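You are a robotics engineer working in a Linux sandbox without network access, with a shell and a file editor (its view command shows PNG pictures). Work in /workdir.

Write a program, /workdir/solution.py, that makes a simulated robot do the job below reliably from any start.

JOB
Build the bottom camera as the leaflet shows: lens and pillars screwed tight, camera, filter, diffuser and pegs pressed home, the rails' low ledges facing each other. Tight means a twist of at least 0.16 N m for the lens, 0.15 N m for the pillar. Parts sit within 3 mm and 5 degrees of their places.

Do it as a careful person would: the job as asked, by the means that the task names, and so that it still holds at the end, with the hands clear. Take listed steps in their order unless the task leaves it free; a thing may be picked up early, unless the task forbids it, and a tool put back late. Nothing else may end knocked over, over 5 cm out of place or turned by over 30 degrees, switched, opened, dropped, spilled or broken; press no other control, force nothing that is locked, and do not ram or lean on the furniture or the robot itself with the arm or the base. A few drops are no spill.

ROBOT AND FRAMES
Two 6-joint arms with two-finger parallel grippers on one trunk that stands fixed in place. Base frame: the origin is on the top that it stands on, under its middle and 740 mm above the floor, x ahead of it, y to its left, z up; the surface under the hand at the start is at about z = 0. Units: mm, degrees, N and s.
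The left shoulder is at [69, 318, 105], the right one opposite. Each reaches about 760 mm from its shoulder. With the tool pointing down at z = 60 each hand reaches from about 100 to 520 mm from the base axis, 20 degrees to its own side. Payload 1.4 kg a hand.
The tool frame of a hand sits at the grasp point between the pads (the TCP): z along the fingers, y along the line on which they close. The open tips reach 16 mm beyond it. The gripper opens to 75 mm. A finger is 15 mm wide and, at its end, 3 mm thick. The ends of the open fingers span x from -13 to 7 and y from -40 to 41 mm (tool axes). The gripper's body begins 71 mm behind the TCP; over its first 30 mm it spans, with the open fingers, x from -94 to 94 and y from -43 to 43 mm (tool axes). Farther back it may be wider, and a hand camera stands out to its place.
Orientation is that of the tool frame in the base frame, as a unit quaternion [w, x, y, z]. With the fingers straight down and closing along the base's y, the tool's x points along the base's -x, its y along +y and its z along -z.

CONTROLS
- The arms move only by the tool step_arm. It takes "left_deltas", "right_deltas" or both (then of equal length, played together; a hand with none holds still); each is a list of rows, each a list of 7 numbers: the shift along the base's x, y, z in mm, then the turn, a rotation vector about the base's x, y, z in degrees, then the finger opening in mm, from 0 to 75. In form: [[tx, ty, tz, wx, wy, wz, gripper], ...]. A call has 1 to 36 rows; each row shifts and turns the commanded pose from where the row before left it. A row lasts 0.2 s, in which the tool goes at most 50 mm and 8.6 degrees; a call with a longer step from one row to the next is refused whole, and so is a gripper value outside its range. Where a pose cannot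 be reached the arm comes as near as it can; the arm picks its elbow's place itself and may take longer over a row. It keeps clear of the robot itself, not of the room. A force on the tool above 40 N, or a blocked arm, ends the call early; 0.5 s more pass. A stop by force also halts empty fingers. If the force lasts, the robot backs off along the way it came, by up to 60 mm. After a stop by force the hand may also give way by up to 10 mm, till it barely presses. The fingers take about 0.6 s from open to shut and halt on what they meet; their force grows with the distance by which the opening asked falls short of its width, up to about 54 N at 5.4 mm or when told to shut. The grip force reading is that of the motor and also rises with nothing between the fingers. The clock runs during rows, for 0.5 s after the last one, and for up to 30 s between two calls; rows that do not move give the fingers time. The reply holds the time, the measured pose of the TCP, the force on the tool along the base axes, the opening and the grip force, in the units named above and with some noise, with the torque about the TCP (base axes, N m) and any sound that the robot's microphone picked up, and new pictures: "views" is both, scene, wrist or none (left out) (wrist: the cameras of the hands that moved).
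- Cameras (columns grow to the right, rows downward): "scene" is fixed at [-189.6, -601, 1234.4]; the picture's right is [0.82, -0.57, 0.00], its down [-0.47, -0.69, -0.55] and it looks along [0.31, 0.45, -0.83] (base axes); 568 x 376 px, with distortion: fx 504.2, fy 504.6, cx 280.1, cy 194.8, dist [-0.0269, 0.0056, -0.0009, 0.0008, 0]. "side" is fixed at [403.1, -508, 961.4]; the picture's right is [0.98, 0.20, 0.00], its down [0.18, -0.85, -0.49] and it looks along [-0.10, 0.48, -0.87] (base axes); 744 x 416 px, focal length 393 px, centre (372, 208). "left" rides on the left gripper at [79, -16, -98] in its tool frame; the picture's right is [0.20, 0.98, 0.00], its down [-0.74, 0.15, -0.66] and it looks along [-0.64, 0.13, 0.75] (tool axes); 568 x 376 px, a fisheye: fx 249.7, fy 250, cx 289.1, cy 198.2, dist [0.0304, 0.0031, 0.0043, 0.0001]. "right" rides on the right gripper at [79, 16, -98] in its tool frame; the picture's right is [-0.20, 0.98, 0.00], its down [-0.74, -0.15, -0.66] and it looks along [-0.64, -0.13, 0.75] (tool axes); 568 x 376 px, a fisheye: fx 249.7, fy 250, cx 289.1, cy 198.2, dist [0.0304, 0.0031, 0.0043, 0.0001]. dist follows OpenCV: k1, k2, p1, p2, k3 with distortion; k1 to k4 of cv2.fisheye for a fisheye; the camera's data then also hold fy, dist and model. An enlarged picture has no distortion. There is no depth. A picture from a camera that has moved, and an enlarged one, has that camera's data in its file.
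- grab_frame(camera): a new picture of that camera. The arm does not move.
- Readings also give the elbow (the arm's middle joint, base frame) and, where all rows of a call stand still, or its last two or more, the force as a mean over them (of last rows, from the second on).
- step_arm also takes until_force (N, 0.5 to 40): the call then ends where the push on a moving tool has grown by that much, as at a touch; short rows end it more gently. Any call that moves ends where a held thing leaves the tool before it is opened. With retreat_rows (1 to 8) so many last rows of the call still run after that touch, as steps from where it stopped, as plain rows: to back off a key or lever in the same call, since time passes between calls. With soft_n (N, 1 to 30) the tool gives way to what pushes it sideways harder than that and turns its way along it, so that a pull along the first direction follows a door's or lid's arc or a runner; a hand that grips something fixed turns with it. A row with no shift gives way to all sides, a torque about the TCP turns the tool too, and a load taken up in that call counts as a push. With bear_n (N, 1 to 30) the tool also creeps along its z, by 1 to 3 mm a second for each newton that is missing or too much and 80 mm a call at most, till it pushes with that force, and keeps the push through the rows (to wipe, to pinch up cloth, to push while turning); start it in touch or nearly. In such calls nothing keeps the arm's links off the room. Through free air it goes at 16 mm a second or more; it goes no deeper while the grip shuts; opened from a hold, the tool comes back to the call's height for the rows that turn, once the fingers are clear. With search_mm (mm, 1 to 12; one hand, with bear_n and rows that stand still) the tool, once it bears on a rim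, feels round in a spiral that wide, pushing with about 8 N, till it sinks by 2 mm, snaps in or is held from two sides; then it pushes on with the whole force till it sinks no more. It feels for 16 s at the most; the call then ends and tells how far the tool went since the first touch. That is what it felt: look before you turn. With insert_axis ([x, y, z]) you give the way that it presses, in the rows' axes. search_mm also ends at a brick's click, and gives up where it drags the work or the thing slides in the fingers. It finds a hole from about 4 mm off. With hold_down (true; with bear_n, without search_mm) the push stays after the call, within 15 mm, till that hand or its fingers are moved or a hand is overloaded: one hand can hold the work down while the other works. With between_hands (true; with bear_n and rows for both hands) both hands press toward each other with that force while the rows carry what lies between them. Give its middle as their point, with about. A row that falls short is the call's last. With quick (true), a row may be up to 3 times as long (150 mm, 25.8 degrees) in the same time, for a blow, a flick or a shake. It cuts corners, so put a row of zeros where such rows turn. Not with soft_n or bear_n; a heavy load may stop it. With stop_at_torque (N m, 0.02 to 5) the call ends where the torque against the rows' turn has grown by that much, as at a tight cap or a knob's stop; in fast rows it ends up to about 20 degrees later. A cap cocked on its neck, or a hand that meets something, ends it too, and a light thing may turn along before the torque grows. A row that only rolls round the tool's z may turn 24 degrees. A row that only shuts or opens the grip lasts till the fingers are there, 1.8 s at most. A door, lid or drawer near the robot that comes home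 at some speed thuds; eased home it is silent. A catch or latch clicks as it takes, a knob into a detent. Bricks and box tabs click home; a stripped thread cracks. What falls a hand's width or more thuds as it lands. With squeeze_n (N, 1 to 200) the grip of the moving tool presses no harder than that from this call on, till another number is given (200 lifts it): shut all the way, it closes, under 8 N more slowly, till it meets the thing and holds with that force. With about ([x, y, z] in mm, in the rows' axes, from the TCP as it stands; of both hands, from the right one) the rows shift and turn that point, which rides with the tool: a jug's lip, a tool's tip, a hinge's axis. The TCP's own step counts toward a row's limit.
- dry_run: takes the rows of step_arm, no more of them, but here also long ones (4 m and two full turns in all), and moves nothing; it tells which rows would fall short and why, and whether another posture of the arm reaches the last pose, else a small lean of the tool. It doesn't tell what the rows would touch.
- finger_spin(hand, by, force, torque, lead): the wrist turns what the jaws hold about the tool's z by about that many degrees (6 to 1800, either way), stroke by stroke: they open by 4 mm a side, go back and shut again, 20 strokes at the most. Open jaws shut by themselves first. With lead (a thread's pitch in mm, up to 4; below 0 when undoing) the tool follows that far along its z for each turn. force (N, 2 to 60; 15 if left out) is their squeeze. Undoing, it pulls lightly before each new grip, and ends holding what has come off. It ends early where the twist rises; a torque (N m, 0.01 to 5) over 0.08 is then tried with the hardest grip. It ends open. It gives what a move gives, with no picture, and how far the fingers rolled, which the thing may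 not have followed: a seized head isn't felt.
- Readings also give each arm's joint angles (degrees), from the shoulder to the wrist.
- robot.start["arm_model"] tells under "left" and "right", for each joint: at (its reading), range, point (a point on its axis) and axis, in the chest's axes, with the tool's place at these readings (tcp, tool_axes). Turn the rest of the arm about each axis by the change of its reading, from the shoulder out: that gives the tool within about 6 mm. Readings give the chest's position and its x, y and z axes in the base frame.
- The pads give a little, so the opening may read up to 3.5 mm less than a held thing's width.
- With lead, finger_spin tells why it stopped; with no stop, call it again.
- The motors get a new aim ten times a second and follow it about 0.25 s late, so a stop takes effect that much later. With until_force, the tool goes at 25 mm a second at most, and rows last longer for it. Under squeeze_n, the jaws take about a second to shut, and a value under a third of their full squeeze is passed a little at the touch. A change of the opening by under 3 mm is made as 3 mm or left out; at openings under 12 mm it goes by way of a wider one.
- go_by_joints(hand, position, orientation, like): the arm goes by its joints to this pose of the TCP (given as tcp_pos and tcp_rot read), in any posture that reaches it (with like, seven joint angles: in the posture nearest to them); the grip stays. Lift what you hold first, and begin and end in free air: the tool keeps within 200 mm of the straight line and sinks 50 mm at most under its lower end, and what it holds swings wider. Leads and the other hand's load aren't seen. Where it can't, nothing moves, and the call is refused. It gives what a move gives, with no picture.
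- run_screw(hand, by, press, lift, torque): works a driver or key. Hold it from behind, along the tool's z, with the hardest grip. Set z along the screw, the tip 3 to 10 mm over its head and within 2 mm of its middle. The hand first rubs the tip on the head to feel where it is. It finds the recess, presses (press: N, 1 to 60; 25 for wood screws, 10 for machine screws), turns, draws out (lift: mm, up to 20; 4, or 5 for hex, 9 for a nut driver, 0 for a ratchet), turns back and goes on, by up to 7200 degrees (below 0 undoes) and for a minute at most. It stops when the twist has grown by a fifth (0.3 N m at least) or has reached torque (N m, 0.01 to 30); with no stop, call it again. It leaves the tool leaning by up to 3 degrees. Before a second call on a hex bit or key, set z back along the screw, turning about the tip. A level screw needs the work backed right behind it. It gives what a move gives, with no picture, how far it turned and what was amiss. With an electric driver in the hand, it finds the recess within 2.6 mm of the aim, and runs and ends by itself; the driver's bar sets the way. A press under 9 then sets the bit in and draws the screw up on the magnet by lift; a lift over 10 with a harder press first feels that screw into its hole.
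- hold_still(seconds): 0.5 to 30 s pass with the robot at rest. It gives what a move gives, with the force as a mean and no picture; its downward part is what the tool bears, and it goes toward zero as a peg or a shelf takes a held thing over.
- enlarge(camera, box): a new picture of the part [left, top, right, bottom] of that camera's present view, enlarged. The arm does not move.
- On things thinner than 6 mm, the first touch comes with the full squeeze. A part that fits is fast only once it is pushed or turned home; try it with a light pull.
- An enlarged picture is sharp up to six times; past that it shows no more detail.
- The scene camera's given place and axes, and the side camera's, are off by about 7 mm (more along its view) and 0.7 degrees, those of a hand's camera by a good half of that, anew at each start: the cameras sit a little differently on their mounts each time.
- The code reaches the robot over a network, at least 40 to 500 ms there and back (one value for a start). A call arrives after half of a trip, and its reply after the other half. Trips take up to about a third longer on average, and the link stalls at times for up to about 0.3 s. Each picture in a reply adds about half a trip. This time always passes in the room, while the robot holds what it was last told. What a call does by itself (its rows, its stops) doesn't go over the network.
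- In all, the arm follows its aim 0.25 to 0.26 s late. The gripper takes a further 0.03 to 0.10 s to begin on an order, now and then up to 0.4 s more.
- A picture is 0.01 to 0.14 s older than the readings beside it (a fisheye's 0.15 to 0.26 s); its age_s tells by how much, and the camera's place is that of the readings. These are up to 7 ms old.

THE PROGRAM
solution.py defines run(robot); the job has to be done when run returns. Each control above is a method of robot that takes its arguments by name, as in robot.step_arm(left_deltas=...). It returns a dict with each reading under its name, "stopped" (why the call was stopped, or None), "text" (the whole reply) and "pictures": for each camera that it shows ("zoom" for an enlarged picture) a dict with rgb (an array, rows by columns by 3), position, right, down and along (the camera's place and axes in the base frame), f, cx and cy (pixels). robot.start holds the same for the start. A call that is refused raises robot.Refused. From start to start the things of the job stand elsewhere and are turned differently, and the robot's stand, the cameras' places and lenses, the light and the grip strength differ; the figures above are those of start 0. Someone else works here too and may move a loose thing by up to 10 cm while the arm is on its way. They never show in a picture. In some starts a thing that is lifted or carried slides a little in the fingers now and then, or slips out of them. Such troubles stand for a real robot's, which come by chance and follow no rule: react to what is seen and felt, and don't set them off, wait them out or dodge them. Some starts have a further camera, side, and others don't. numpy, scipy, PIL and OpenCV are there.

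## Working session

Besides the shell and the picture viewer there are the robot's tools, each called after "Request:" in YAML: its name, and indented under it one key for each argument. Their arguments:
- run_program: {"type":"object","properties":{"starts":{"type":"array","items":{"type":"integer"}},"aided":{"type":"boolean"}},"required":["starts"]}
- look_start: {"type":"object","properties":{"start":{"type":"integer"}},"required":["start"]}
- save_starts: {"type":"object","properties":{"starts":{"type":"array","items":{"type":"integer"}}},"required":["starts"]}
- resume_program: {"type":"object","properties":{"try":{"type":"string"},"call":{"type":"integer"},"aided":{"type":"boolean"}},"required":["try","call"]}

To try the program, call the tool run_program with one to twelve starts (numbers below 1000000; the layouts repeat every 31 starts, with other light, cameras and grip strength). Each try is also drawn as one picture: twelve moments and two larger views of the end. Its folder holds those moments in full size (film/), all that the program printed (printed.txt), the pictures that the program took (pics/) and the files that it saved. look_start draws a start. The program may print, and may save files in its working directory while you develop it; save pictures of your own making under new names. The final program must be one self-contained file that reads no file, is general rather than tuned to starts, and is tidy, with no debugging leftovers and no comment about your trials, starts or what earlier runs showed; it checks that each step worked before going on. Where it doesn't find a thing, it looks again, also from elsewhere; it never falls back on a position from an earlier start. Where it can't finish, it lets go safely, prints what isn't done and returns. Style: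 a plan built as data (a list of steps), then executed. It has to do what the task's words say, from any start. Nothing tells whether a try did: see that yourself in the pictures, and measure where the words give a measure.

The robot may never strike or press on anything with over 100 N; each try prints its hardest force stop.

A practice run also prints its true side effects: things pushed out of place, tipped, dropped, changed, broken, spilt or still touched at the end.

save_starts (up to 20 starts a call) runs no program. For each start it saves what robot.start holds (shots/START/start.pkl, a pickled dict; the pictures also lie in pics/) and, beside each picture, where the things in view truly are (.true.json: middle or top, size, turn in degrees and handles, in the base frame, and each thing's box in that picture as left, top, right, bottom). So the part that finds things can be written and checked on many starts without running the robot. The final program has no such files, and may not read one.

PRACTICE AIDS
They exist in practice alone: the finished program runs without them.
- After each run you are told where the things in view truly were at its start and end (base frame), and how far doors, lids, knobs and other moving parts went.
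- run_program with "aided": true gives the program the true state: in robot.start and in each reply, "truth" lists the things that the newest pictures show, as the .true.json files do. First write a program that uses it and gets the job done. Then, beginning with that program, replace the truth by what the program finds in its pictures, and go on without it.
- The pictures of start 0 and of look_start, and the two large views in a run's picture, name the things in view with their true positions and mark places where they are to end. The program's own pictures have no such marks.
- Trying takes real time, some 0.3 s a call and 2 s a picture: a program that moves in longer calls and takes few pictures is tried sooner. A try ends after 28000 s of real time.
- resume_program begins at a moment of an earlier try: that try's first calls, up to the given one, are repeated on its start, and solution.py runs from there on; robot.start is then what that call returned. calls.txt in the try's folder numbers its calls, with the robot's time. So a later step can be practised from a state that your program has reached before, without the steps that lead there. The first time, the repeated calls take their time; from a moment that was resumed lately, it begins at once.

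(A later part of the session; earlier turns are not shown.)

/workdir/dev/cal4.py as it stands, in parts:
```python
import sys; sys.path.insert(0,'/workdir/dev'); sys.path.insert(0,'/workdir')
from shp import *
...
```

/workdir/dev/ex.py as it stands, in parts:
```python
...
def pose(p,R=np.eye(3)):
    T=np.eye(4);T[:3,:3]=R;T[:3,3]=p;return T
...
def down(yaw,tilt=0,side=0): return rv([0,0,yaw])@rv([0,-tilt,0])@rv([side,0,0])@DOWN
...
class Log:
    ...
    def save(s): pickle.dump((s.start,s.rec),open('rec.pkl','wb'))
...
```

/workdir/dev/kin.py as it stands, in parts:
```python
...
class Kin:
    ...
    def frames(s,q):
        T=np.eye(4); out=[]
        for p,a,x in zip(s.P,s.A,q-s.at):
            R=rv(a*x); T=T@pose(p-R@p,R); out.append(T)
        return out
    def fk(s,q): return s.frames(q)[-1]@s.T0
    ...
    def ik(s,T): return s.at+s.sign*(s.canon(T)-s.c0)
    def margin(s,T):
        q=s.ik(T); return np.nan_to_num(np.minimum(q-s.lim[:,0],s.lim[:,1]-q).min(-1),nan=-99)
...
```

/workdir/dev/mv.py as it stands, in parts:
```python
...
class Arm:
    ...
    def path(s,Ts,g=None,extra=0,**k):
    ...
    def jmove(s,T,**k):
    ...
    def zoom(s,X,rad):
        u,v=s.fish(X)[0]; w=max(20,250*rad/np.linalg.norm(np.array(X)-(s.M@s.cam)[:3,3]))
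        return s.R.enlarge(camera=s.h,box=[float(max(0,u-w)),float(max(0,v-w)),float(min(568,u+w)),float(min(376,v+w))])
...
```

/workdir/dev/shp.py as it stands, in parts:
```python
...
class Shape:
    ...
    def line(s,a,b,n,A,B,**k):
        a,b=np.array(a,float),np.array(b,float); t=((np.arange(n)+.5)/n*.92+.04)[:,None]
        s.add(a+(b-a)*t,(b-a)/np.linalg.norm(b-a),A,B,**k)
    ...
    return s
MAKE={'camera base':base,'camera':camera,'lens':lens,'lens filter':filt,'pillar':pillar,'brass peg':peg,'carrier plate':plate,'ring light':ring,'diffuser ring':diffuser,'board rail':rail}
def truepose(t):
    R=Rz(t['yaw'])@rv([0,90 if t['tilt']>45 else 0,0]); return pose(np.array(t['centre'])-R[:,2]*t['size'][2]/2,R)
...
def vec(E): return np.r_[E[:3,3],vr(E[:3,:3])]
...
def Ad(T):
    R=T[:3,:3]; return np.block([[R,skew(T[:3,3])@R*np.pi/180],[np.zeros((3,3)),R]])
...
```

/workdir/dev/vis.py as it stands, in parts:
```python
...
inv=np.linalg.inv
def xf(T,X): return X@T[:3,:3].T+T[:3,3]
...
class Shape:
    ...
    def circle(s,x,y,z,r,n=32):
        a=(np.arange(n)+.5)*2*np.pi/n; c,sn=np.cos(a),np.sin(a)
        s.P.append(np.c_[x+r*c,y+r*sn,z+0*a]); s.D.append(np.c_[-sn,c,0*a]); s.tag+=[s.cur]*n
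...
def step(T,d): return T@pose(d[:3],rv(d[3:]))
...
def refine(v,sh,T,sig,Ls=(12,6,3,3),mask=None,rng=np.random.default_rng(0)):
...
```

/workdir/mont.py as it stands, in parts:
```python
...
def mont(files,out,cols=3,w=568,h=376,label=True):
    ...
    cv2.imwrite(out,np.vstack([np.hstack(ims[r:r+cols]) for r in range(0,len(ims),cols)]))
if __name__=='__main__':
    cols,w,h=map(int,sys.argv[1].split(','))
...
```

View /workdir/pics/m.png

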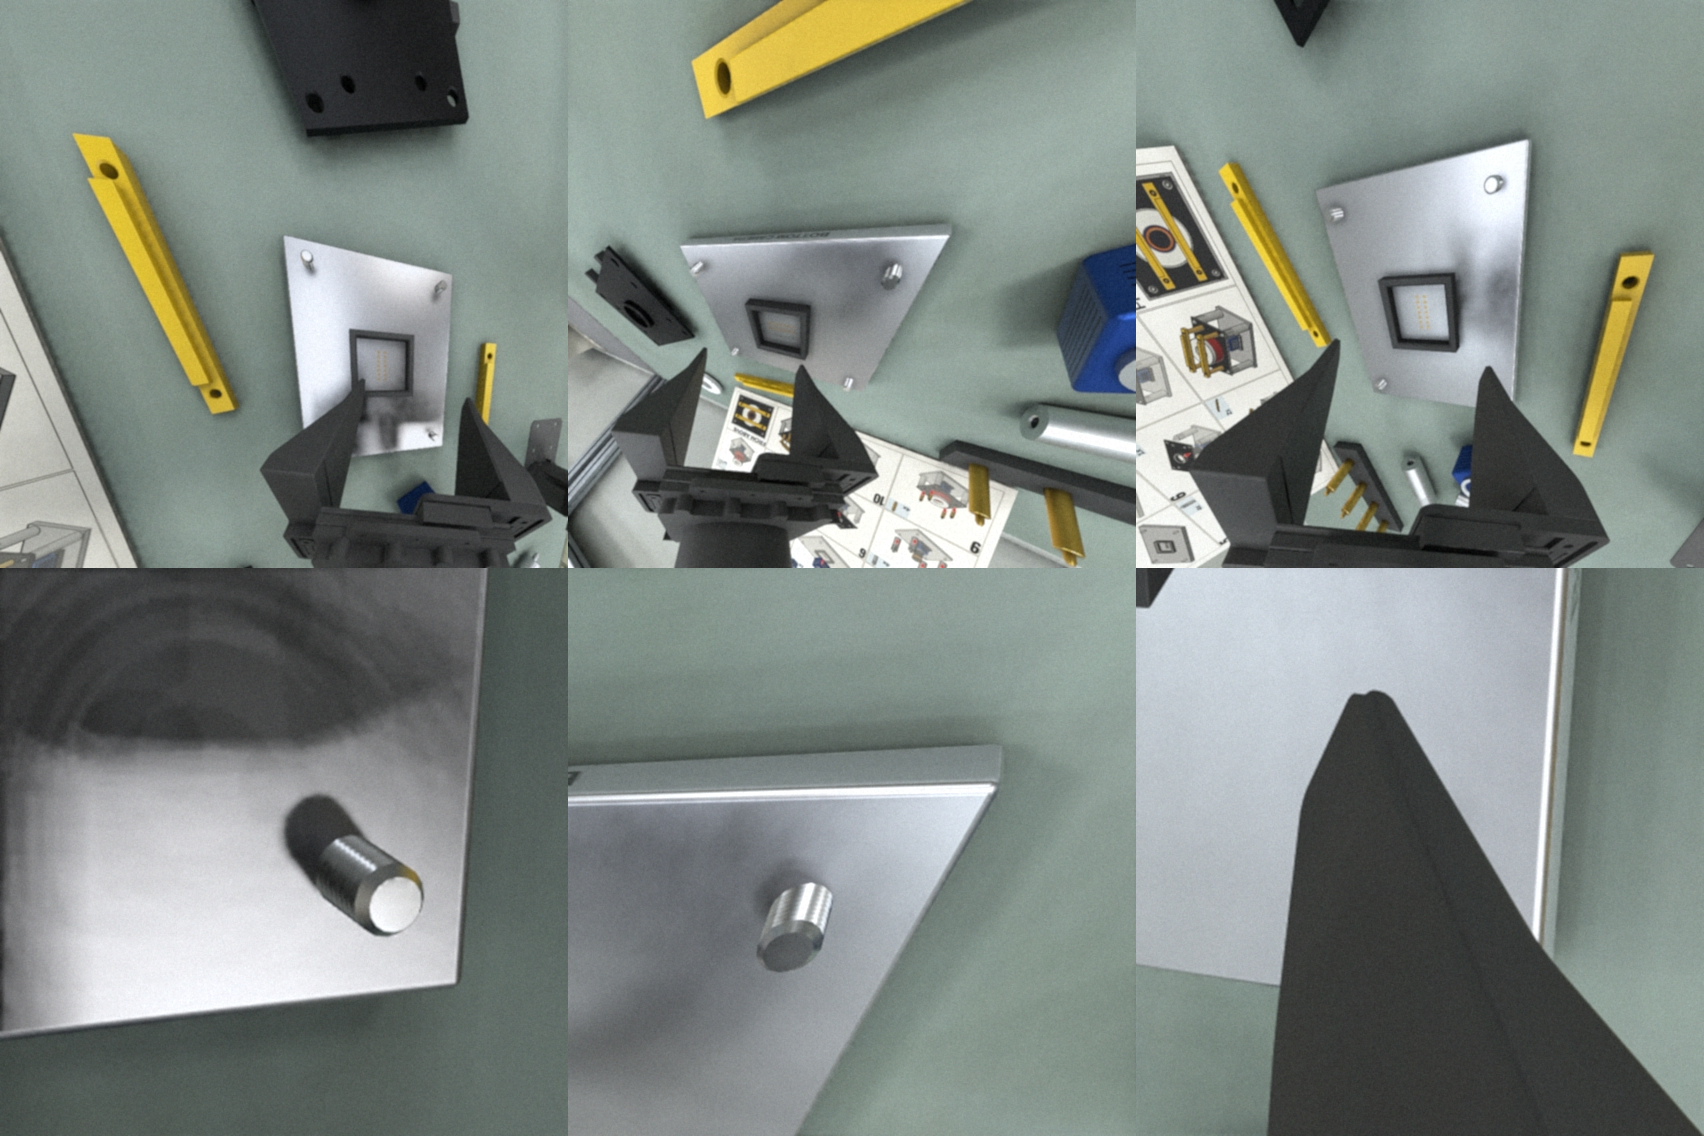

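```bash
cd /workdir; export OMP_NUM_THREADS=1 OPENBLAS_NUM_THREADS=1; cat > dev/cal5.py <<'E'
import sys; sys.path.insert(0,'/workdir/dev'); sys.path.insert(0,'/workdir')
from shp import *
data=pickle.load(open('/tmp/cal.pkl','rb'))
obs,PAR=pickle.load(open('/tmp/obs6b.pkl','rb'))
for k,(K,D) in data.items():
    for x in D: x['name']='camera base'
for v,T,q,h,t,M in obs:
    sh=MAKE[t['name']](); T,q,info=refine(v,sh,T,[20,20,20,6,6,6],(6,4,3,3))
    K,D=data['005_start0',h]
    if q>.5: D.append(dict(T=T,H=info[4],q=K.ik(M),M=M,dq=np.zeros(6),cam=v.T,B=truepose(t),name=t['name']))
def grav(K,q):
    F=K.frames(q); cs=[(K.P[1]+K.P[2])/2,(K.P[2]+K.P[3])/2,K.P[3]+[0,0,-30],xf(K.T0,K.Wt),xf(K.T0,np.array([-44,0,-90.]))]; ms=[1.2,1.0,.45,.4,.75]
    t=np.zeros(6)
    for j in range(6):
        a=F[j][:3,:3]@K.A[j]; o=xf(F[j],K.P[j])
        for l,(c,m) in enumerate(zip(cs,ms),1):
            if l>=j: t[j]+=a@np.cross(xf(F[l],c)-o,[0,0,-9.81*m])/1000
    return t
out={}
for k,(K,D) in data.items():
    for x in D: x['g']=grav(K,x['q'])
pickle.dump(data,open('/tmp/cal5.pkl','wb'))
E
python dev/cal5.py
cat > dev/cal6.py <<'E'
import sys; sys.path.insert(0,'/workdir/dev'); sys.path.insert(0,'/workdir')
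from shp import *
data=pickle.load(open('/tmp/cal5.pkl','rb'))
feat={'o':(lambda x:np.ones(6),4),'g':(lambda x:x['g'],.5),'b':(lambda x:np.tanh(x['g']/.05),.5),'d':(lambda x:x['dq'],.5),'D':(lambda x:np.sign(x['dq']),.5),'s':(lambda x:np.radians(x['q']-[0,20,90,0,90,0]),2),'c':(lambda x:np.cos(np.radians(x['q'])),1),'n':(lambda x:np.sin(np.radians(x['q'])),1)}
ROUND=('lens','lens filter','pillar','brass peg','ring light','diffuser ring')
def fit(K,D,use,geo=0,mount=0):
    cam0=inv(D[0]['M'])@D[0]['cam']; names=sorted({x['name'] for x in D}); n0=6+6*len(use)
    sig=np.r_[4,4,10,[.5]*3,np.repeat([feat[u][1] for u in use],6),np.tile([.35,.35,.1,.05,.05,.35],len(names)),np.tile([2,2,2,.5,.5,.5],7)*np.repeat(np.r_[max(geo,mount),[geo]*6]+1e-5,6)]
    ng=n0+6*len(names); p=np.zeros(len(sig))
    for x in D:
        e=inv(x['T'])[:3,3]; d=np.linalg.norm(e); e/=d; C=np.diag([.2,.2,.2,.4,.4,.4])**2; C[:3,:3]+=np.outer(e,e)*(d*.006)**2
        if x['name'] in ROUND: C[5,5]=1e6
        x['L']=np.linalg.cholesky(inv(inv(x['H']+np.eye(6)*1e-5)*4+C)).T
    for it in range(10):
        A=np.diag(1/sig**2); b=-p/sig**2; es=[];cost=0
        for x in D:
            Fm=np.hstack([np.diag(feat[u][0](x)) for u in use]); q=x['q']+Fm@p[6:n0]; k=n0+6*names.index(x['name'])
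            T=step(np.eye(4),p[ng:ng+6]) ; Fs=[T]; Jq=[]
            for j in range(6):
                R=rv(K.A[j]*(q[j]-K.at[j])); T=T@pose(K.P[j]); Jq.append(Ad(T)@np.r_[0,0,0,K.A[j]]); T=step(T@pose([0,0,0],R),p[ng+6+6*j:ng+12+6*j]); Fs.append(T); T=T@pose(-K.P[j])
            C=T@K.T0@step(cam0,p[:6]); c=pose(x['B'][:3,3]); B=step(c,p[k:k+6])@inv(c)@x['B']; E=inv(x['T'])@inv(C)@B
            if x['name'] in ROUND: E=E@pose([0,0,0],Rz(-np.degrees(np.arctan2(E[1,0]-E[0,1],E[0,0]+E[1,1]))))
            e=vec(E); Bi=Ad(inv(C@x['T']))
            J=np.zeros((6,len(p))); J[:,:6]=-Bi@Ad(C); J[:,6:n0]=-Bi@np.array(Jq).T@Fm; J[:,k:k+6]=Bi@Ad(c); J[:,ng:]=-Bi@np.hstack([Ad(F) for F in Fs])
            J=x['L']@J; r=x['L']@e
            w=1/(1+r@r/(12 if it>3 else 1000)); A+=w*J.T@J; b-=w*J.T@r; es.append(np.r_[(inv(C)@B)[:3,3]-x['T'][:3,3],x['T'][:3,:3]@e[3:]]); cost+=12*np.log1p(r@r/12)
        p+=np.linalg.solve(A,b)
    ev=cost+((p/sig)**2).sum()+np.linalg.slogdet(A*np.outer(sig,sig))[1]
    return p,ev,np.array(es),n0,ng
if __name__=='__main__':
  for key,(K,D) in data.items():
    print(key,len(D))
    for use,geo,mount in(('o',0,0),('o',0,1),('o',1,0),('og',0,0),('od',0,0),('oD',0,0),('ob',0,0),('os',0,0),('ocn',0,0),('ogdb',0,0),('ogdb',1,0),('ogdbs',0,0)):
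        p,ev,es,n0,ng=fit(K,D,use,geo,mount)
        print(' ',use.ljust(6),geo,mount,round(ev),'mad',np.median(np.abs(es),0)*1.48,*(['cam',p[:6],'o',p[6:12]] if use=='o' and not geo and not mount else [p[12:n0]] if len(use)==2 else [p[ng:ng+6]] if mount else []))
E
python dev/cal6.py
```

```text
('005_start0', 'left') 87
  o      0 0 3892 mad [ 4.37  5.06 10.79  0.97  0.5   0.37] cam [ -0.8    7.48 -10.51  -0.36  -0.1   -0.02] o [-0.04 -3.3   4.68 -6.04 -1.6  -2.08]
  o      0 1 1141 mad [0.8  0.95 2.07 0.5  0.4  0.33] [-7.08 -2.64 -1.67  0.03 -0.05  2.12]
  o      1 0 1088 mad [0.74 0.9  2.23 0.4  0.39 0.31]
  og     0 0 3650 mad [ 4.1   4.12 10.28  0.83  0.61  0.45] [ 0.    0.29 -0.44  0.71  2.69  0.  ]
  od     0 0 3883 mad [ 4.16  5.08 10.84  0.98  0.66  0.39] [-0.13  0.39  0.07  0.05 -0.41 -0.26]
  oD     0 0 3875 mad [3.84 4.79 8.85 0.86 0.64 0.45] [ 0.24  0.27  0.03  0.08 -0.21 -0.2 ]
  ob     0 0 3800 mad [3.76 5.28 9.31 0.75 0.6  0.34] [ 0.   -0.05  0.06 -0.07  0.32  0.01]
  os     0 0 2337 mad [1.53 1.43 2.65 0.91 1.06 0.95] [ 2.72  2.85  0.72  0.64  0.58 -0.05]
  ocn    0 0 2318 mad [1.84 1.46 3.15 0.74 0.98 0.83]
  ogdb   0 0 3707 mad [4.02 4.03 9.3  0.93 0.6  0.52]
  ogdb   1 0 1071 mad [0.71 0.73 2.51 0.44 0.4  0.31]
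  ogdbs  0 0 2202 mad [1.41 1.05 2.41 0.88 0.99 0.81]
('005_start0', 'right') 65
  o      0 0 1427 mad [1.19 0.87 1.63 0.91 0.52 0.57] cam [-1.03  2.66  9.54  0.79  0.06  0.1 ] o [-0.02  0.45  0.06  0.46  0.85 -0.12]
  o      0 1 939 mad [0.84 0.91 2.73 0.48 0.37 0.26] [ 2.52 -1.28 -3.82  0.2  -1.3   0.74]
  o      1 0 901 mad [0.71 0.89 2.74 0.34 0.3  0.24]
  og     0 0 1280 mad [0.87 1.03 1.76 0.88 0.46 0.52] [ 0.   -0.03  0.2   0.16 -0.21  0.  ]
  od     0 0 1255 mad [0.68 0.79 1.46 0.98 0.47 0.64] [-0.43 -0.09 -0.05 -0.09 -0.05 -0.15]
  oD     0 0 1325 mad [0.82 0.8  1.18 0.88 0.51 0.65] [-0.07 -0.08  0.   -0.02  0.06 -0.12]
  ob     0 0 1333 mad [0.98 0.86 1.21 0.99 0.44 0.54] [ 0.   -0.29  0.    0.28  0.01 -0.01]
  os     0 0 1218 mad [0.93 1.26 2.55 0.87 0.51 0.62] [-0.56 -0.69 -0.16 -0.05  0.27  0.  ]
  ocn    0 0 1204 mad [1.   1.12 2.16 0.85 0.44 0.7 ]
  ogdb   0 0 1122 mad [0.48 0.72 1.63 0.91 0.43 0.58]
  ogdb   1 0 742 mad [0.58 0.55 2.05 0.29 0.27 0.23]
  ogdbs  0 0 1065 mad [0.69 0.8  1.56 0.94 0.46 0.6 ]
('005_start7', 'left') 44
  o      0 0 1347 mad [2.73 3.   8.69 0.91 0.67 0.45] cam [-1.55  7.64 -4.41 -0.12  0.61  0.6 ] o [ 1.38 -2.19  3.86 -6.7  -0.61 -0.14]
  o      0 1 617 mad [0.88 0.67 1.4  0.47 0.53 0.35] [-6.7   2.99 -0.08  0.4  -0.21  2.34]
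  o      1 0 611 mad [0.87 0.59 1.26 0.34 0.39 0.33]
  og     0 0 1025 mad [2.09 2.48 8.84 0.88 0.85 0.52] [ 0.    0.27 -0.22  0.05  2.37  0.  ]
  od     0 0 1286 mad [2.13 2.74 8.59 0.78 0.54 0.4 ] [ 0.14  0.19 -0.1   0.11 -0.04  0.07]
  oD     0 0 1285 mad [2.28 2.86 7.99 0.75 0.57 0.37] [ 0.05  0.18 -0.07  0.15 -0.03  0.09]
  ob     0 0 1277 mad [2.04 2.77 7.47 0.73 0.61 0.45] [ 0.    0.75  0.04 -0.21  0.26 -0.01]
  os     0 0 825 mad [1.02 1.62 3.2  1.07 1.12 0.4 ] [ 1.61  3.23  0.82  0.94 -0.06  0.23]
  ocn    0 0 841 mad [1.21 1.67 3.18 1.02 1.07 0.42]
  ogdb   0 0 1028 mad [2.01 2.34 8.37 0.86 0.7  0.35]
  ogdb   1 0 584 mad [0.69 0.48 1.25 0.35 0.38 0.28]
  ogdbs  0 0 810 mad [1.   1.36 3.32 0.98 1.07 0.56]
('005_start7', 'right') 45
  o      0 0 883 mad [0.89 1.44 3.17 0.5  0.48 0.38] cam [-0.23  1.72 -0.34 -0.91  0.    0.11] o [ 1.36  0.48 -0.63 -0.81  2.23  4.4 ]
  o      0 1 693 mad [0.69 0.99 1.67 0.42 0.45 0.17] [-3.23 -1.77 -1.6   0.05 -0.35 -1.14]
  o      1 0 659 mad [0.58 0.75 1.09 0.33 0.36 0.21]
  og     0 0 755 mad [0.9  1.4  3.54 0.68 0.44 0.29] [ 0.    0.12 -0.04  0.01  0.92  0.  ]
  od     0 0 833 mad [1.07 1.08 3.56 0.43 0.43 0.22] [-0.26 -0.04 -0.02  0.06  0.11  0.26]
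  oD     0 0 859 mad [1.15 1.31 4.09 0.45 0.45 0.24] [-0.06 -0.02 -0.02  0.04  0.08  0.21]
  ob     0 0 873 mad [1.09 1.23 2.66 0.54 0.47 0.42] [ 0.    0.   -0.01  0.2   0.1   0.  ]
  os     0 0 713 mad [0.53 0.88 1.53 0.65 0.54 0.37] [0.59 1.24 0.11 0.36 0.17 0.25]
  ocn    0 0 718 mad [0.56 0.91 1.62 0.65 0.5  0.42]
  ogdb   0 0 714 mad [1.35 1.5  4.41 0.61 0.36 0.29]
  ogdb   1 0 582 mad [0.56 0.49 1.42 0.19 0.26 0.18]
  ogdbs  0 0 634 mad [0.82 0.75 1.75 0.54 0.55 0.37]
```

```bash
cd /workdir; export OMP_NUM_THREADS=1 OPENBLAS_NUM_THREADS=1; cat > /tmp/t.py <<'E'
import pickle,sys; sys.path.insert(0,'/workdir/dev'); sys.path.insert(0,'/workdir')
from shp import *
st,rec=pickle.load(open('runs/005_start0/rec.pkl','rb'))
r=[x for x in rec if x[0]=='step_arm'][5][2]
print({k:v for k,v in r.items() if k not in('pictures','truth','text')}); print(r['text'])
print({k:v for k,v in r['pictures']['left'].items() if k!='rgb'})
E
python /tmp/t.py
cat > solution.py <<'E'
import sys; sys.path.insert(0,'/workdir/dev')
from mv import *
def run(robot):
    R=Log(robot); rng=np.random.default_rng(2)
    arms={h:Arm(R,h) for h in ('left','right')}
    a,b=arms['left'],arms['right']
    a.jmove(pose([330,330,150],down(0,15))); b.jmove(pose([330,-330,120],down(40,10)))
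    def both(qs,extra=0):
        kw={}
        for x,q in zip((a,b),qs):
            T=x.K.fk(q); e=err(T,x.C); x.C=T; kw[x.h+'_deltas']=[[*map(float,e),75.]]+[[0,0,0,0,0,0,75.]]*extra
        r=R.step_arm(**kw); R.rec.append(('cmd',{},{x.h:(q.copy(),x.K.ik(x.M)) for x,q in zip((a,b),qs)},0))
    q0=[x.K.ik(x.C) for x in (a,b)]; s=np.array([1,1,-1,1,1,1.])
    for d in np.r_[np.arange(0,2.5,.25),np.arange(2.5,-2.5,-.125),np.arange(-2.5,2.5,.5),np.arange(2.5,-2.6,-1),-2.5,-2.5,2,2,-2,-2]:
        both([q+s*d for q in q0])
    for x in (a,b):
        sg=1 if x is a else -1
        x.jmove(pose([200,sg*480,70],down(sg*50,-15)) if x is b else pose([130,560,75],down(75,-12)))
    for g in (75,50,25,0):
        for x in (a,b):
            x.path([x.C],g=g,extra=5); R.rec.append(('fingers',{'hand':x.h},R.last,0)); R.enlarge(camera=x.h,box=[190,100,390,300])
            for sg in (-1,1):
                x.zoom((x.M@np.array([-3,sg*g/2,3,1]))[:3],24)
    a.jmove(pose([330,330,200],down(0,30)),g=75)
    b.jmove(pose([250,-330,150],down(0,20)),g=75)
    R.save()
E
```

```text
{'stopped': None, 't': 21.1, 'left_tcp_pos': [182.8, 183.6, 167.5], 'left_tcp_rot': [0.189, 0.205, 0.958, 0.062], 'left_force': [0.5, 2.2, -3.2], 'left_wrist_torque': [-0.07, -0.01, -0.06], 'left_grip_width': 75.0, 'left_grasp_force': 0.1, 'left_joint angles': [56.2, -24.2, 0.0, 113.7, 79.3, 110.3, 30.0], 'left_elbow': [11.3, 373.1, 346.0], 'right_tcp_pos': [198.9, -449.4, 220.4], 'right_tcp_rot': [0.234, 0.374, 0.892, -0.099], 'right_force': [0.1, -0.8, 2.4], 'right_wrist_torque': [0.06, 0.02, -0.04], 'right_grip_width': 75.0, 'right_grasp_force': 0.1, 'right_joint angles': [-47.4, -27.4, 0.0, 104.8, 73.2, 89.2, -1.6], 'right_elbow': [-9.0, -225.0, 338.8], "left joints allow a turn about the tool's z of": [160.0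, -90.0], 'chest position': [0.2, 0.0, 104.8], 'chest axes': [[1.0, 0.0, 0.0], [0.0, 1.0, 0.0], [0.0, 0.0, 1.0]]}
t: 21.1
left_tcp_pos: [182.8, 183.6, 167.5]
left_tcp_rot: [0.189, 0.205, 0.958, 0.062]
left_force: [0.5, 2.2, -3.2]
left_wrist_torque: [-0.07, -0.01, -0.06]
left_grip_width: 75.0
left_grasp_force: 0.1
left_joint angles: [56.2, -24.2, 0.0, 113.7, 79.3, 110.3, 30.0]
left_elbow: [11.3, 373.1, 346.0]
right_tcp_pos: [198.9, -449.4, 220.4]
right_tcp_rot: [0.234, 0.374, 0.892, -0.099]
right_force: [0.1, -0.8, 2.4]
right_wrist_torque: [0.06, 0.02, -0.04]
right_grip_width: 75.0
right_grasp_force: 0.1
right_joint angles: [-47.4, -27.4, 0.0, 104.8, 73.2, 89.2, -1.6]
right_elbow: [-9.0, -225.0, 338.8]
left joints allow a turn about the tool's z of: [160.0, -90.0]
chest position: [0.2, 0.0, 104.8]
chest axes: [[1.0, 0.0, 0.0], [0.0, 1.0, 0.0], [0.0, 0.0, 1.0]]
{'position': array([ 73. , 197. , 228.1]), 'right': array([0.19, 0.97, 0.13]), 'down': array([ 0.42, -0.2 ,  0.88]), 'along': array([ 0.89, -0.11, -0.45]), 'f': 249.7, 'cx': 289.1, 'cy': 198.2, 'fy': 250.0, 'dist': array([0.03, 0.  , 0.  , 0.  ]), 'model': 'fisheye', 'age_s': 0.197}
```

Request:
run_program:
  starts: [0]
  aided: true

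```text
start 0: the program ran to its end; ended at 98 s after 110 calls; force stops 0; side effects: none; picture: runs/007_start0/film.png
truly, at the start (base frame, mm): camera base middle [321.0, 129.0, 13.0], turned -90.0 degrees; carrier plate middle [341.0, -121.0, 22.0], turned -67.0 degrees; ring light middle [210.0, -368.0, 14.0], turned 118.0 degrees; board rail middle [193.0, 178.0, 8.0], turned -90.0 degrees; board rail middle [459.0, 91.0, 8.0], turned -78.0 degrees; camera middle [274.0, 295.0, 23.0], turned 29.0 degrees; lens middle [226.0, 567.0, 17.0], turned 123.0 degrees; lens filter middle [264.0, 483.0, 6.0], turned 12.0 degrees; pillar middle [265.0, 375.0, 13.0], turned 160.0 degrees; pillar middle [360.0, 367.0, 13.0], turned 99.0 degrees; pillar middle [73.0, 484.0, 13.0], turned -133.0 degrees; pillar middle [442.0, 599.0, 13.0], turned 156.0 degrees; diffuser ring middle [559.0, -111.0, 8.0], turned -87.0 degrees; brass peg middle [447.0, 499.0, 40.0], turned -82.0 degrees; brass peg middle [454.0, 450.0, 40.0], turned -82.0 degrees; brass peg middle [461.0, 400.0, 40.0], turned -82.0 degrees
truly, at the end (base frame, mm): camera base middle [321.0, 129.0, 13.0], turned -90.0 degrees; carrier plate middle [341.0, -121.0, 22.0], turned -67.0 degrees; ring light middle [210.0, -368.0, 14.0], turned 118.0 degrees; board rail middle [193.0, 178.0, 8.0], turned -90.0 degrees; board rail middle [459.0, 91.0, 8.0], turned -78.0 degrees; camera middle [274.0, 295.0, 23.0], turned 29.0 degrees; lens middle [226.0, 567.0, 17.0], turned 123.0 degrees; lens filter middle [264.0, 483.0, 6.0], turned 12.0 degrees; pillar middle [265.0, 375.0, 13.0], turned 160.0 degrees; pillar middle [360.0, 367.0, 13.0], turned 99.0 degrees; pillar middle [73.0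, 484.0, 13.0], turned -133.0 degrees; pillar middle [442.0, 599.0, 13.0], turned 156.0 degrees; diffuser ring middle [559.0, -111.0, 8.0], turned -87.0 degrees; brass peg middle [447.0, 499.0, 40.0], turned -82.0 degrees; brass peg middle [454.0, 450.0, 40.0], turned -82.0 degrees; brass peg middle [461.0, 400.0, 40.0], turned -82.0 degrees
```

```bash
cd /workdir; export OMP_NUM_THREADS=1 OPENBLAS_NUM_THREADS=1; python -c "import matplotlib" ; cat > dev/plot.py <<'E'
import numpy as np,cv2
COL=[(0,0,220),(220,0,0),(0,150,0),(0,160,220),(200,0,200),(120,120,0),(0,0,0),(120,120,120)]
def plot(curves,w=500,h=330,title='',dots=True):
    im=np.full((h,w,3),255,np.uint8); X=np.concatenate([c[0] for c in curves]); Y=np.concatenate([c[1] for c in curves])
    x0,x1,y0,y1=np.nanmin(X),np.nanmax(X),np.nanmin(Y),np.nanmax(Y); x1+=1e-9;y1+=1e-9
    P=lambda x,y:np.c_[45+(x-x0)/(x1-x0)*(w-55),h-20-(y-y0)/(y1-y0)*(h-40)].astype(int)
    def ticks(a,b):
        s=10**np.floor(np.log10((b-a)/4)); s*=[1,2,5,10][np.searchsorted([1.5,3,7],(b-a)/4/s)]; return np.arange(np.ceil(a/s)*s,b,s)
    for t in ticks(x0,x1): p=P(np.array([t,t]),np.array([y0,y1])); cv2.line(im,p[0],p[1],(225,)*3); cv2.putText(im,'%g'%round(t,4),(p[0][0]-10,h-5),0,.38,(0,0,0))
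    for t in ticks(y0,y1): p=P(np.array([x0,x1]),np.array([t,t])); cv2.line(im,p[0],p[1],(225,)*3); cv2.putText(im,'%g'%round(t,4),(2,p[0][1]+4),0,.38,(0,0,0))
    for i,(x,y) in enumerate(curves):
        p=P(np.array(x,float),np.array(y,float)); cv2.polylines(im,[p],False,COL[i%8],1,cv2.LINE_AA)
        if dots:
            for u in p: cv2.circle(im,u,2,COL[i%8],-1)
    cv2.putText(im,title,(50,14),0,.45,(0,0,0)); return im
E
cat > /tmp/t.py <<'E'
import pickle,sys; sys.path.insert(0,'/workdir/dev'); sys.path.insert(0,'/workdir')
from shp import *; from plot import plot; from mont import mont
st,rec=pickle.load(open('runs/007_start0/rec.pkl','rb'))
D={h:np.array([r[2][h] for r in rec if r[0]=='cmd']) for h in('left','right')}
mont([plot([(np.arange(len(d)),d[:,1,j]-d[:,0,j]) for d in D.values()],title='j%d meas-cmd'%(j+1)) for j in range(6)],'pics/m.png',3,500,330)
ims=[]
for i,r in enumerate(rec):
    if r[0]=='fingers': ims.append([rec[i+k][2]['pictures']['zoom']['rgb'][:,:,::-1].copy() for k in(1,2,3)])
mont([(255*(x/255)**.6).astype(np.uint8) for x in ims[0]+ims[3]],'pics/m1.png',3,520,520)
E
python /tmp/t.py
```

```text
Traceback (most recent call last):
  File "<string>", line 1, in <module>
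    import matplotlib
ModuleNotFoundError: No module named 'matplotlib'
```

View /workdir/pics/m.png

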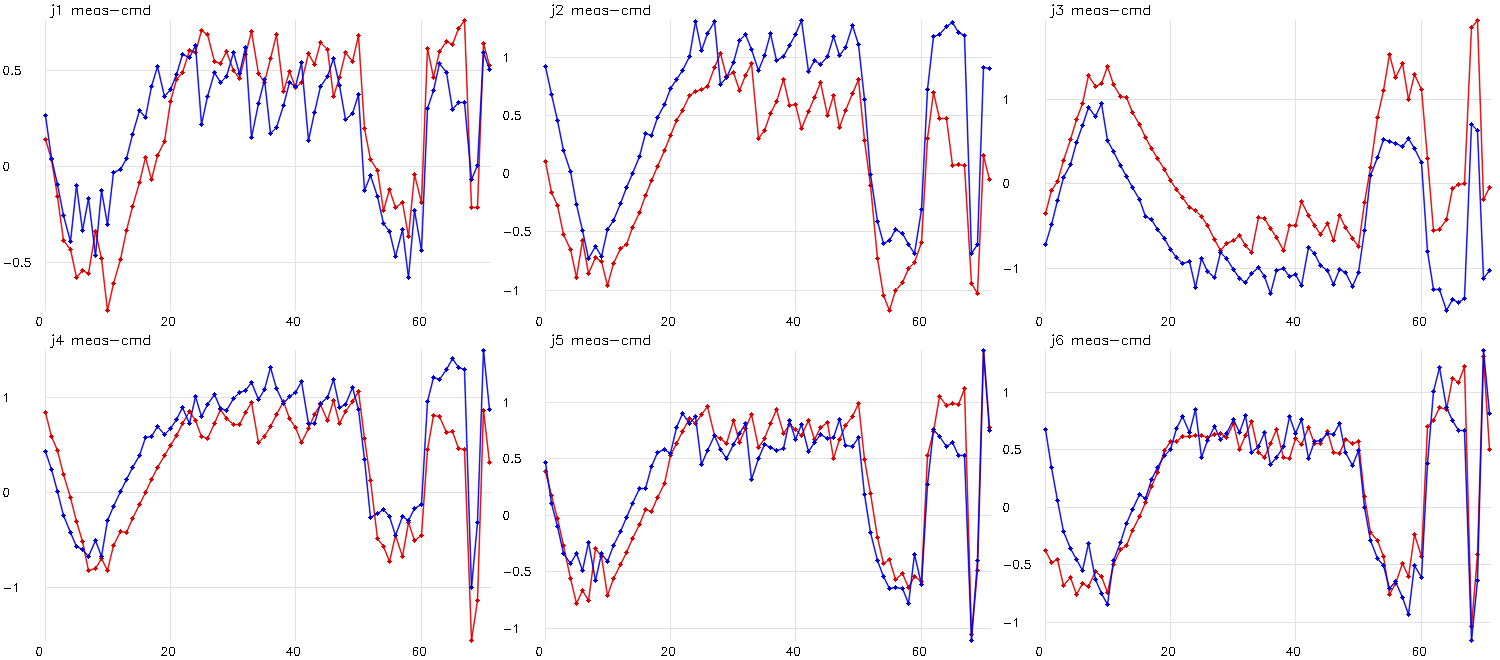

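View /workdir/pics/m1.png

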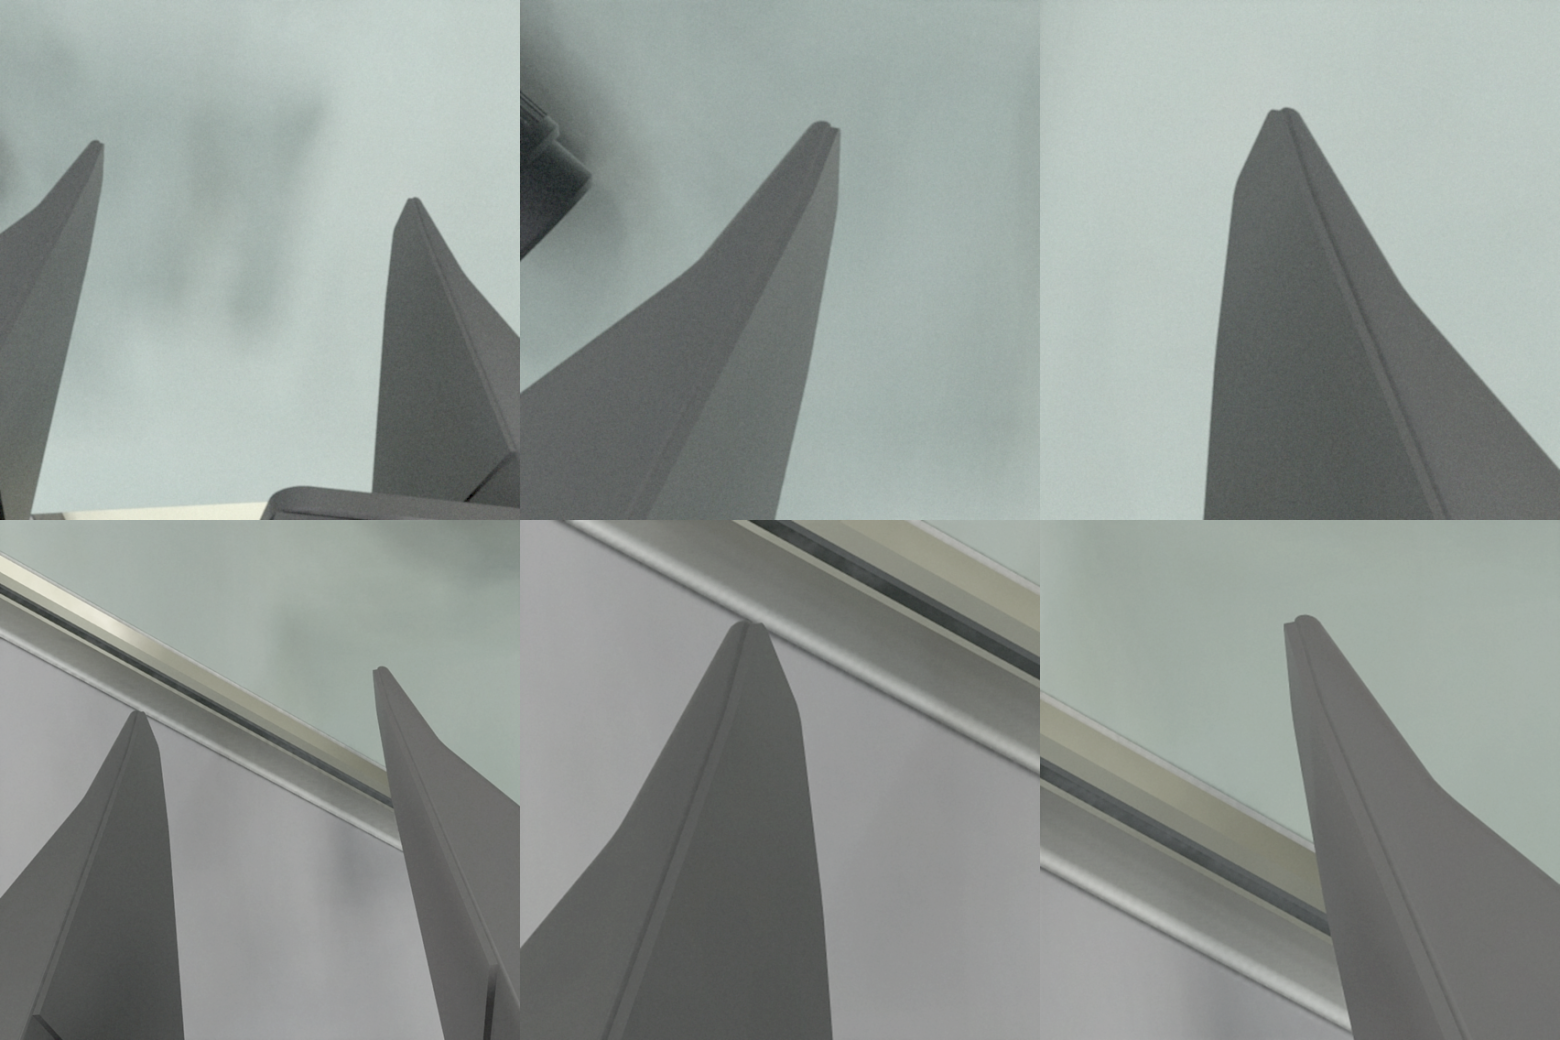

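```bash
cd /workdir; cat > solution.py <<'E'
import sys; sys.path.insert(0,'/workdir/dev')
from mv import *
def run(robot):
    R=Log(robot); rng=np.random.default_rng(2)
    arms={h:Arm(R,h) for h in ('left','right')}
    A=list(arms.values())
    def both(qss):
        kw={}
        for x,qs in zip(A,qss):
            rr=[]
            for q in qs:
                T=x.K.fk(q); rr.append([*map(float,err(T,x.C)),75.]); x.C=T
            kw[x.h+'_deltas']=rr
        return R.step_arm(**kw)
    res={}
    for trial in range(6):
      for meth in('ilc','ilcslow','dither','band'):
        G=[]
        for x,sg in zip(A,(1,-1)):
            while True:
                T=pose([rng.uniform(250,400),sg*rng.uniform(220,400),rng.uniform(110,150)],down(rng.uniform(-60,60),rng.uniform(0,25)))
                if x.K.margin(T)>5 and x.K.margin(pose(T[:3,3]+[0,0,25],T[:3,:3]))>3: break
            G.append(T); x.jmove(pose(T[:3,3]+[0,0,20],T[:3,:3]))
        qg=[x.K.ik(T) for x,T in zip(A,G)]; up=[x.K.ik(x.C)-q for x,q in zip(A,qg)]
        band=np.array([.4,.8,.8,.7,.6,.6]); sgn=[np.where(u>=0,1,-1) for u in up]
        c=[q-s*band*(meth!='dither') for q,s in zip(qg,sgn)]; D=[s*np.maximum(np.abs(u),2*band+.8) for s,u in zip(sgn,up)]; E=[]
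        for it in range(6):
            if meth=='ilc' or meth=='band' and it==0: both([[k+d,k+d,k+d/2,k,k] for k,d in zip(c,D)])
            elif meth=='ilcslow': both([[k+d*f for f in(1,1,.8,.6,.4,.2,0,0)] for k,d in zip(c,D)])
            elif meth=='dither': both([[k+band*f for f in(2.2,-2,1.8,-1.6,1.4,-1.2,1,-.8,0)] for k in c])
            else: both([[k,k] for k in c])
            e=[q-x.K.ik(x.M) for x,q in zip(A,qg)]; E.append([np.r_[err(x.M,T),k] for x,T,k in zip(A,G,e)])
            if meth=='band':
                for i in(0,1):
                    m=np.abs(e[i])>.15; rev=m&(np.sign(e[i])==sgn[i])
                    c[i]=np.where(rev,qg[i]+np.sign(e[i])*band*.9,c[i]+m*e[i]); sgn[i]=np.where(rev,-sgn[i],sgn[i])
            else: c=[k+x*(1 if it==0 else .7) for k,x in zip(c,e)]
        res.setdefault(meth,[]).append(E)
    for m,E in res.items():
        E=np.array(E); R.p(m)
        for it in range(6): R.p(it,np.sqrt((E[:,it]**2).mean((0,1))),np.sort(np.hypot(E[:,it,:,0],E[:,it,:,1]).ravel()).round(1))
    R.save()
E
```

```text
(no output)
```

Request:
run_program:
  starts: [0]

```text
start 0: the program crashed; ended at 36 s after 19 calls; force stops 0; side effects: none; picture: runs/008_start0/film.png
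truly, at the start (base frame, mm): camera base middle [321.0, 129.0, 13.0], turned -90.0 degrees; carrier plate middle [341.0, -121.0, 22.0], turned -67.0 degrees; ring light middle [210.0, -368.0, 14.0], turned 118.0 degrees; board rail middle [193.0, 178.0, 8.0], turned -90.0 degrees; board rail middle [459.0, 91.0, 8.0], turned -78.0 degrees; camera middle [274.0, 295.0, 23.0], turned 29.0 degrees; lens middle [226.0, 567.0, 17.0], turned 123.0 degrees; lens filter middle [264.0, 483.0, 6.0], turned 12.0 degrees; pillar middle [265.0, 375.0, 13.0], turned 160.0 degrees; pillar middle [360.0, 367.0, 13.0], turned 99.0 degrees; pillar middle [73.0, 484.0, 13.0], turned -133.0 degrees; pillar middle [442.0, 599.0, 13.0], turned 156.0 degrees; diffuser ring middle [559.0, -111.0, 8.0], turned -87.0 degrees; brass peg middle [447.0, 499.0, 40.0], turned -82.0 degrees; brass peg middle [454.0, 450.0, 40.0], turned -82.0 degrees; brass peg middle [461.0, 400.0, 40.0], turned -82.0 degrees
truly, at the end (base frame, mm): camera base middle [321.0, 129.0, 13.0], turned -90.0 degrees; carrier plate middle [341.0, -121.0, 22.0], turned -67.0 degrees; ring light middle [210.0, -368.0, 14.0], turned 118.0 degrees; board rail middle [193.0, 178.0, 8.0], turned -90.0 degrees; board rail middle [459.0, 91.0, 8.0], turned -78.0 degrees; camera middle [274.0, 295.0, 23.0], turned 29.0 degrees; lens middle [226.0, 567.0, 17.0], turned 123.0 degrees; lens filter middle [264.0, 483.0, 6.0], turned 12.0 degrees; pillar middle [265.0, 375.0, 13.0], turned 160.0 degrees; pillar middle [360.0, 367.0, 13.0], turned 99.0 degrees; pillar middle [73.0, 484.0, 13.0], turned -133.0 degrees; pillar middle [442.0, 599.0, 13.0], turned 156.0 degrees; diffuser ring middle [559.0, -111.0, 8.0], turned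 -87.0 degrees; brass peg middle [447.0, 499.0, 40.0], turned -82.0 degrees; brass peg middle [454.0, 450.0, 40.0], turned -82.0 degrees; brass peg middle [461.0, 400.0, 40.0], turned -82.0 degrees
Traceback (most recent call last):
  File "solution.py", line 30, in run
    elif meth=='dither': both([[k+band*f for f in(2.2,-2,1.8,-1.6,1.4,-1.2,1,-.8,0)] for k in c])
                         ~~~~^^^^^^^^^^^^^^^^^^^^^^^^^^^^^^^^^^^^^^^^^^^^^^^^^^^^^^^^^^^^^^^^^^^^
  File "solution.py", line 14, in both
    return R.step_arm(**kw)
           ~~~~~~~~~~^^^^^^
  File "/workdir/dev/ex.py", line 19, in f
    t0=time.time(); r=getattr(s.robot,n)(**k); s.rec.append((n,k,r,time.time()-t0))
                      ~~~~~~~~~~~~~~~~~~^^^^^
Refused: row 2 steps farther than a row can; nothing moved
```

```bash
cd /workdir; cat runs/008*/log.txt
```

```text
(no output)
```

```bash
cd /workdir; sed -i "s/both(\[\[k+band\*f for f in(2.2,-2,1.8,-1.6,1.4,-1.2,1,-.8,0)\]/both([[k+band*f*[1,1,-1,1,1,1] for f in(2.4,-2.2,2,-1.8,1.6,-1.4,1.2,-1,0)]/" solution.py; grep -n dither solution.py | head -3
```

```text
17:      for meth in('ilc','ilcslow','dither','band'):
26:        c=[q-s*band*(meth!='dither') for q,s in zip(qg,sgn)]; D=[s*np.maximum(np.abs(u),2*band+.8) for s,u in zip(sgn,up)]; E=[]
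30:            elif meth=='dither': both([[k+band*f*[1,1,-1,1,1,1] for f in(2.4,-2.2,2,-1.8,1.6,-1.4,1.2,-1,0)] for k in c])
```

Request:
run_program:
  starts: [0]
  aided: true

```text
start 0: the program ran to its end; ended at 362 s after 192 calls; force stops 0; side effects: none; picture: runs/009_start0/film.png
truly, at the start (base frame, mm): camera base middle [321.0, 129.0, 13.0], turned -90.0 degrees; carrier plate middle [341.0, -121.0, 22.0], turned -67.0 degrees; ring light middle [210.0, -368.0, 14.0], turned 118.0 degrees; board rail middle [193.0, 178.0, 8.0], turned -90.0 degrees; board rail middle [459.0, 91.0, 8.0], turned -78.0 degrees; camera middle [274.0, 295.0, 23.0], turned 29.0 degrees; lens middle [226.0, 567.0, 17.0], turned 123.0 degrees; lens filter middle [264.0, 483.0, 6.0], turned 12.0 degrees; pillar middle [265.0, 375.0, 13.0], turned 160.0 degrees; pillar middle [360.0, 367.0, 13.0], turned 99.0 degrees; pillar middle [73.0, 484.0, 13.0], turned -133.0 degrees; pillar middle [442.0, 599.0, 13.0], turned 156.0 degrees; diffuser ring middle [559.0, -111.0, 8.0], turned -87.0 degrees; brass peg middle [447.0, 499.0, 40.0], turned -82.0 degrees; brass peg middle [454.0, 450.0, 40.0], turned -82.0 degrees; brass peg middle [461.0, 400.0, 40.0], turned -82.0 degrees
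truly, at the end (base frame, mm): camera base middle [321.0, 129.0, 13.0], turned -90.0 degrees; carrier plate middle [341.0, -121.0, 22.0], turned -67.0 degrees; ring light middle [210.0, -368.0, 14.0], turned 118.0 degrees; board rail middle [193.0, 178.0, 8.0], turned -90.0 degrees; board rail middle [459.0, 91.0, 8.0], turned -78.0 degrees; camera middle [274.0, 295.0, 23.0], turned 29.0 degrees; lens middle [226.0, 567.0, 17.0], turned 123.0 degrees; lens filter middle [264.0, 483.0, 6.0], turned 12.0 degrees; pillar middle [265.0, 375.0, 13.0], turned 160.0 degrees; pillar middle [360.0, 367.0, 13.0], turned 99.0 degrees; pillar middle [73.0, 484.0, 13.0], turned -133.0 degrees; pillar middle [442.0, 599.0, 13.0], turned 156.0 degrees; diffuser ring middle [559.0, -111.0, 8.0], turned -87.0 degrees; brass peg middle [447.0, 499.0, 40.0], turned -82.0 degrees; brass peg middle [454.0, 450.0, 40.0], turned -82.0 degrees; brass peg middle [461.0, 400.0, 40.0], turned -82.0 degrees
```

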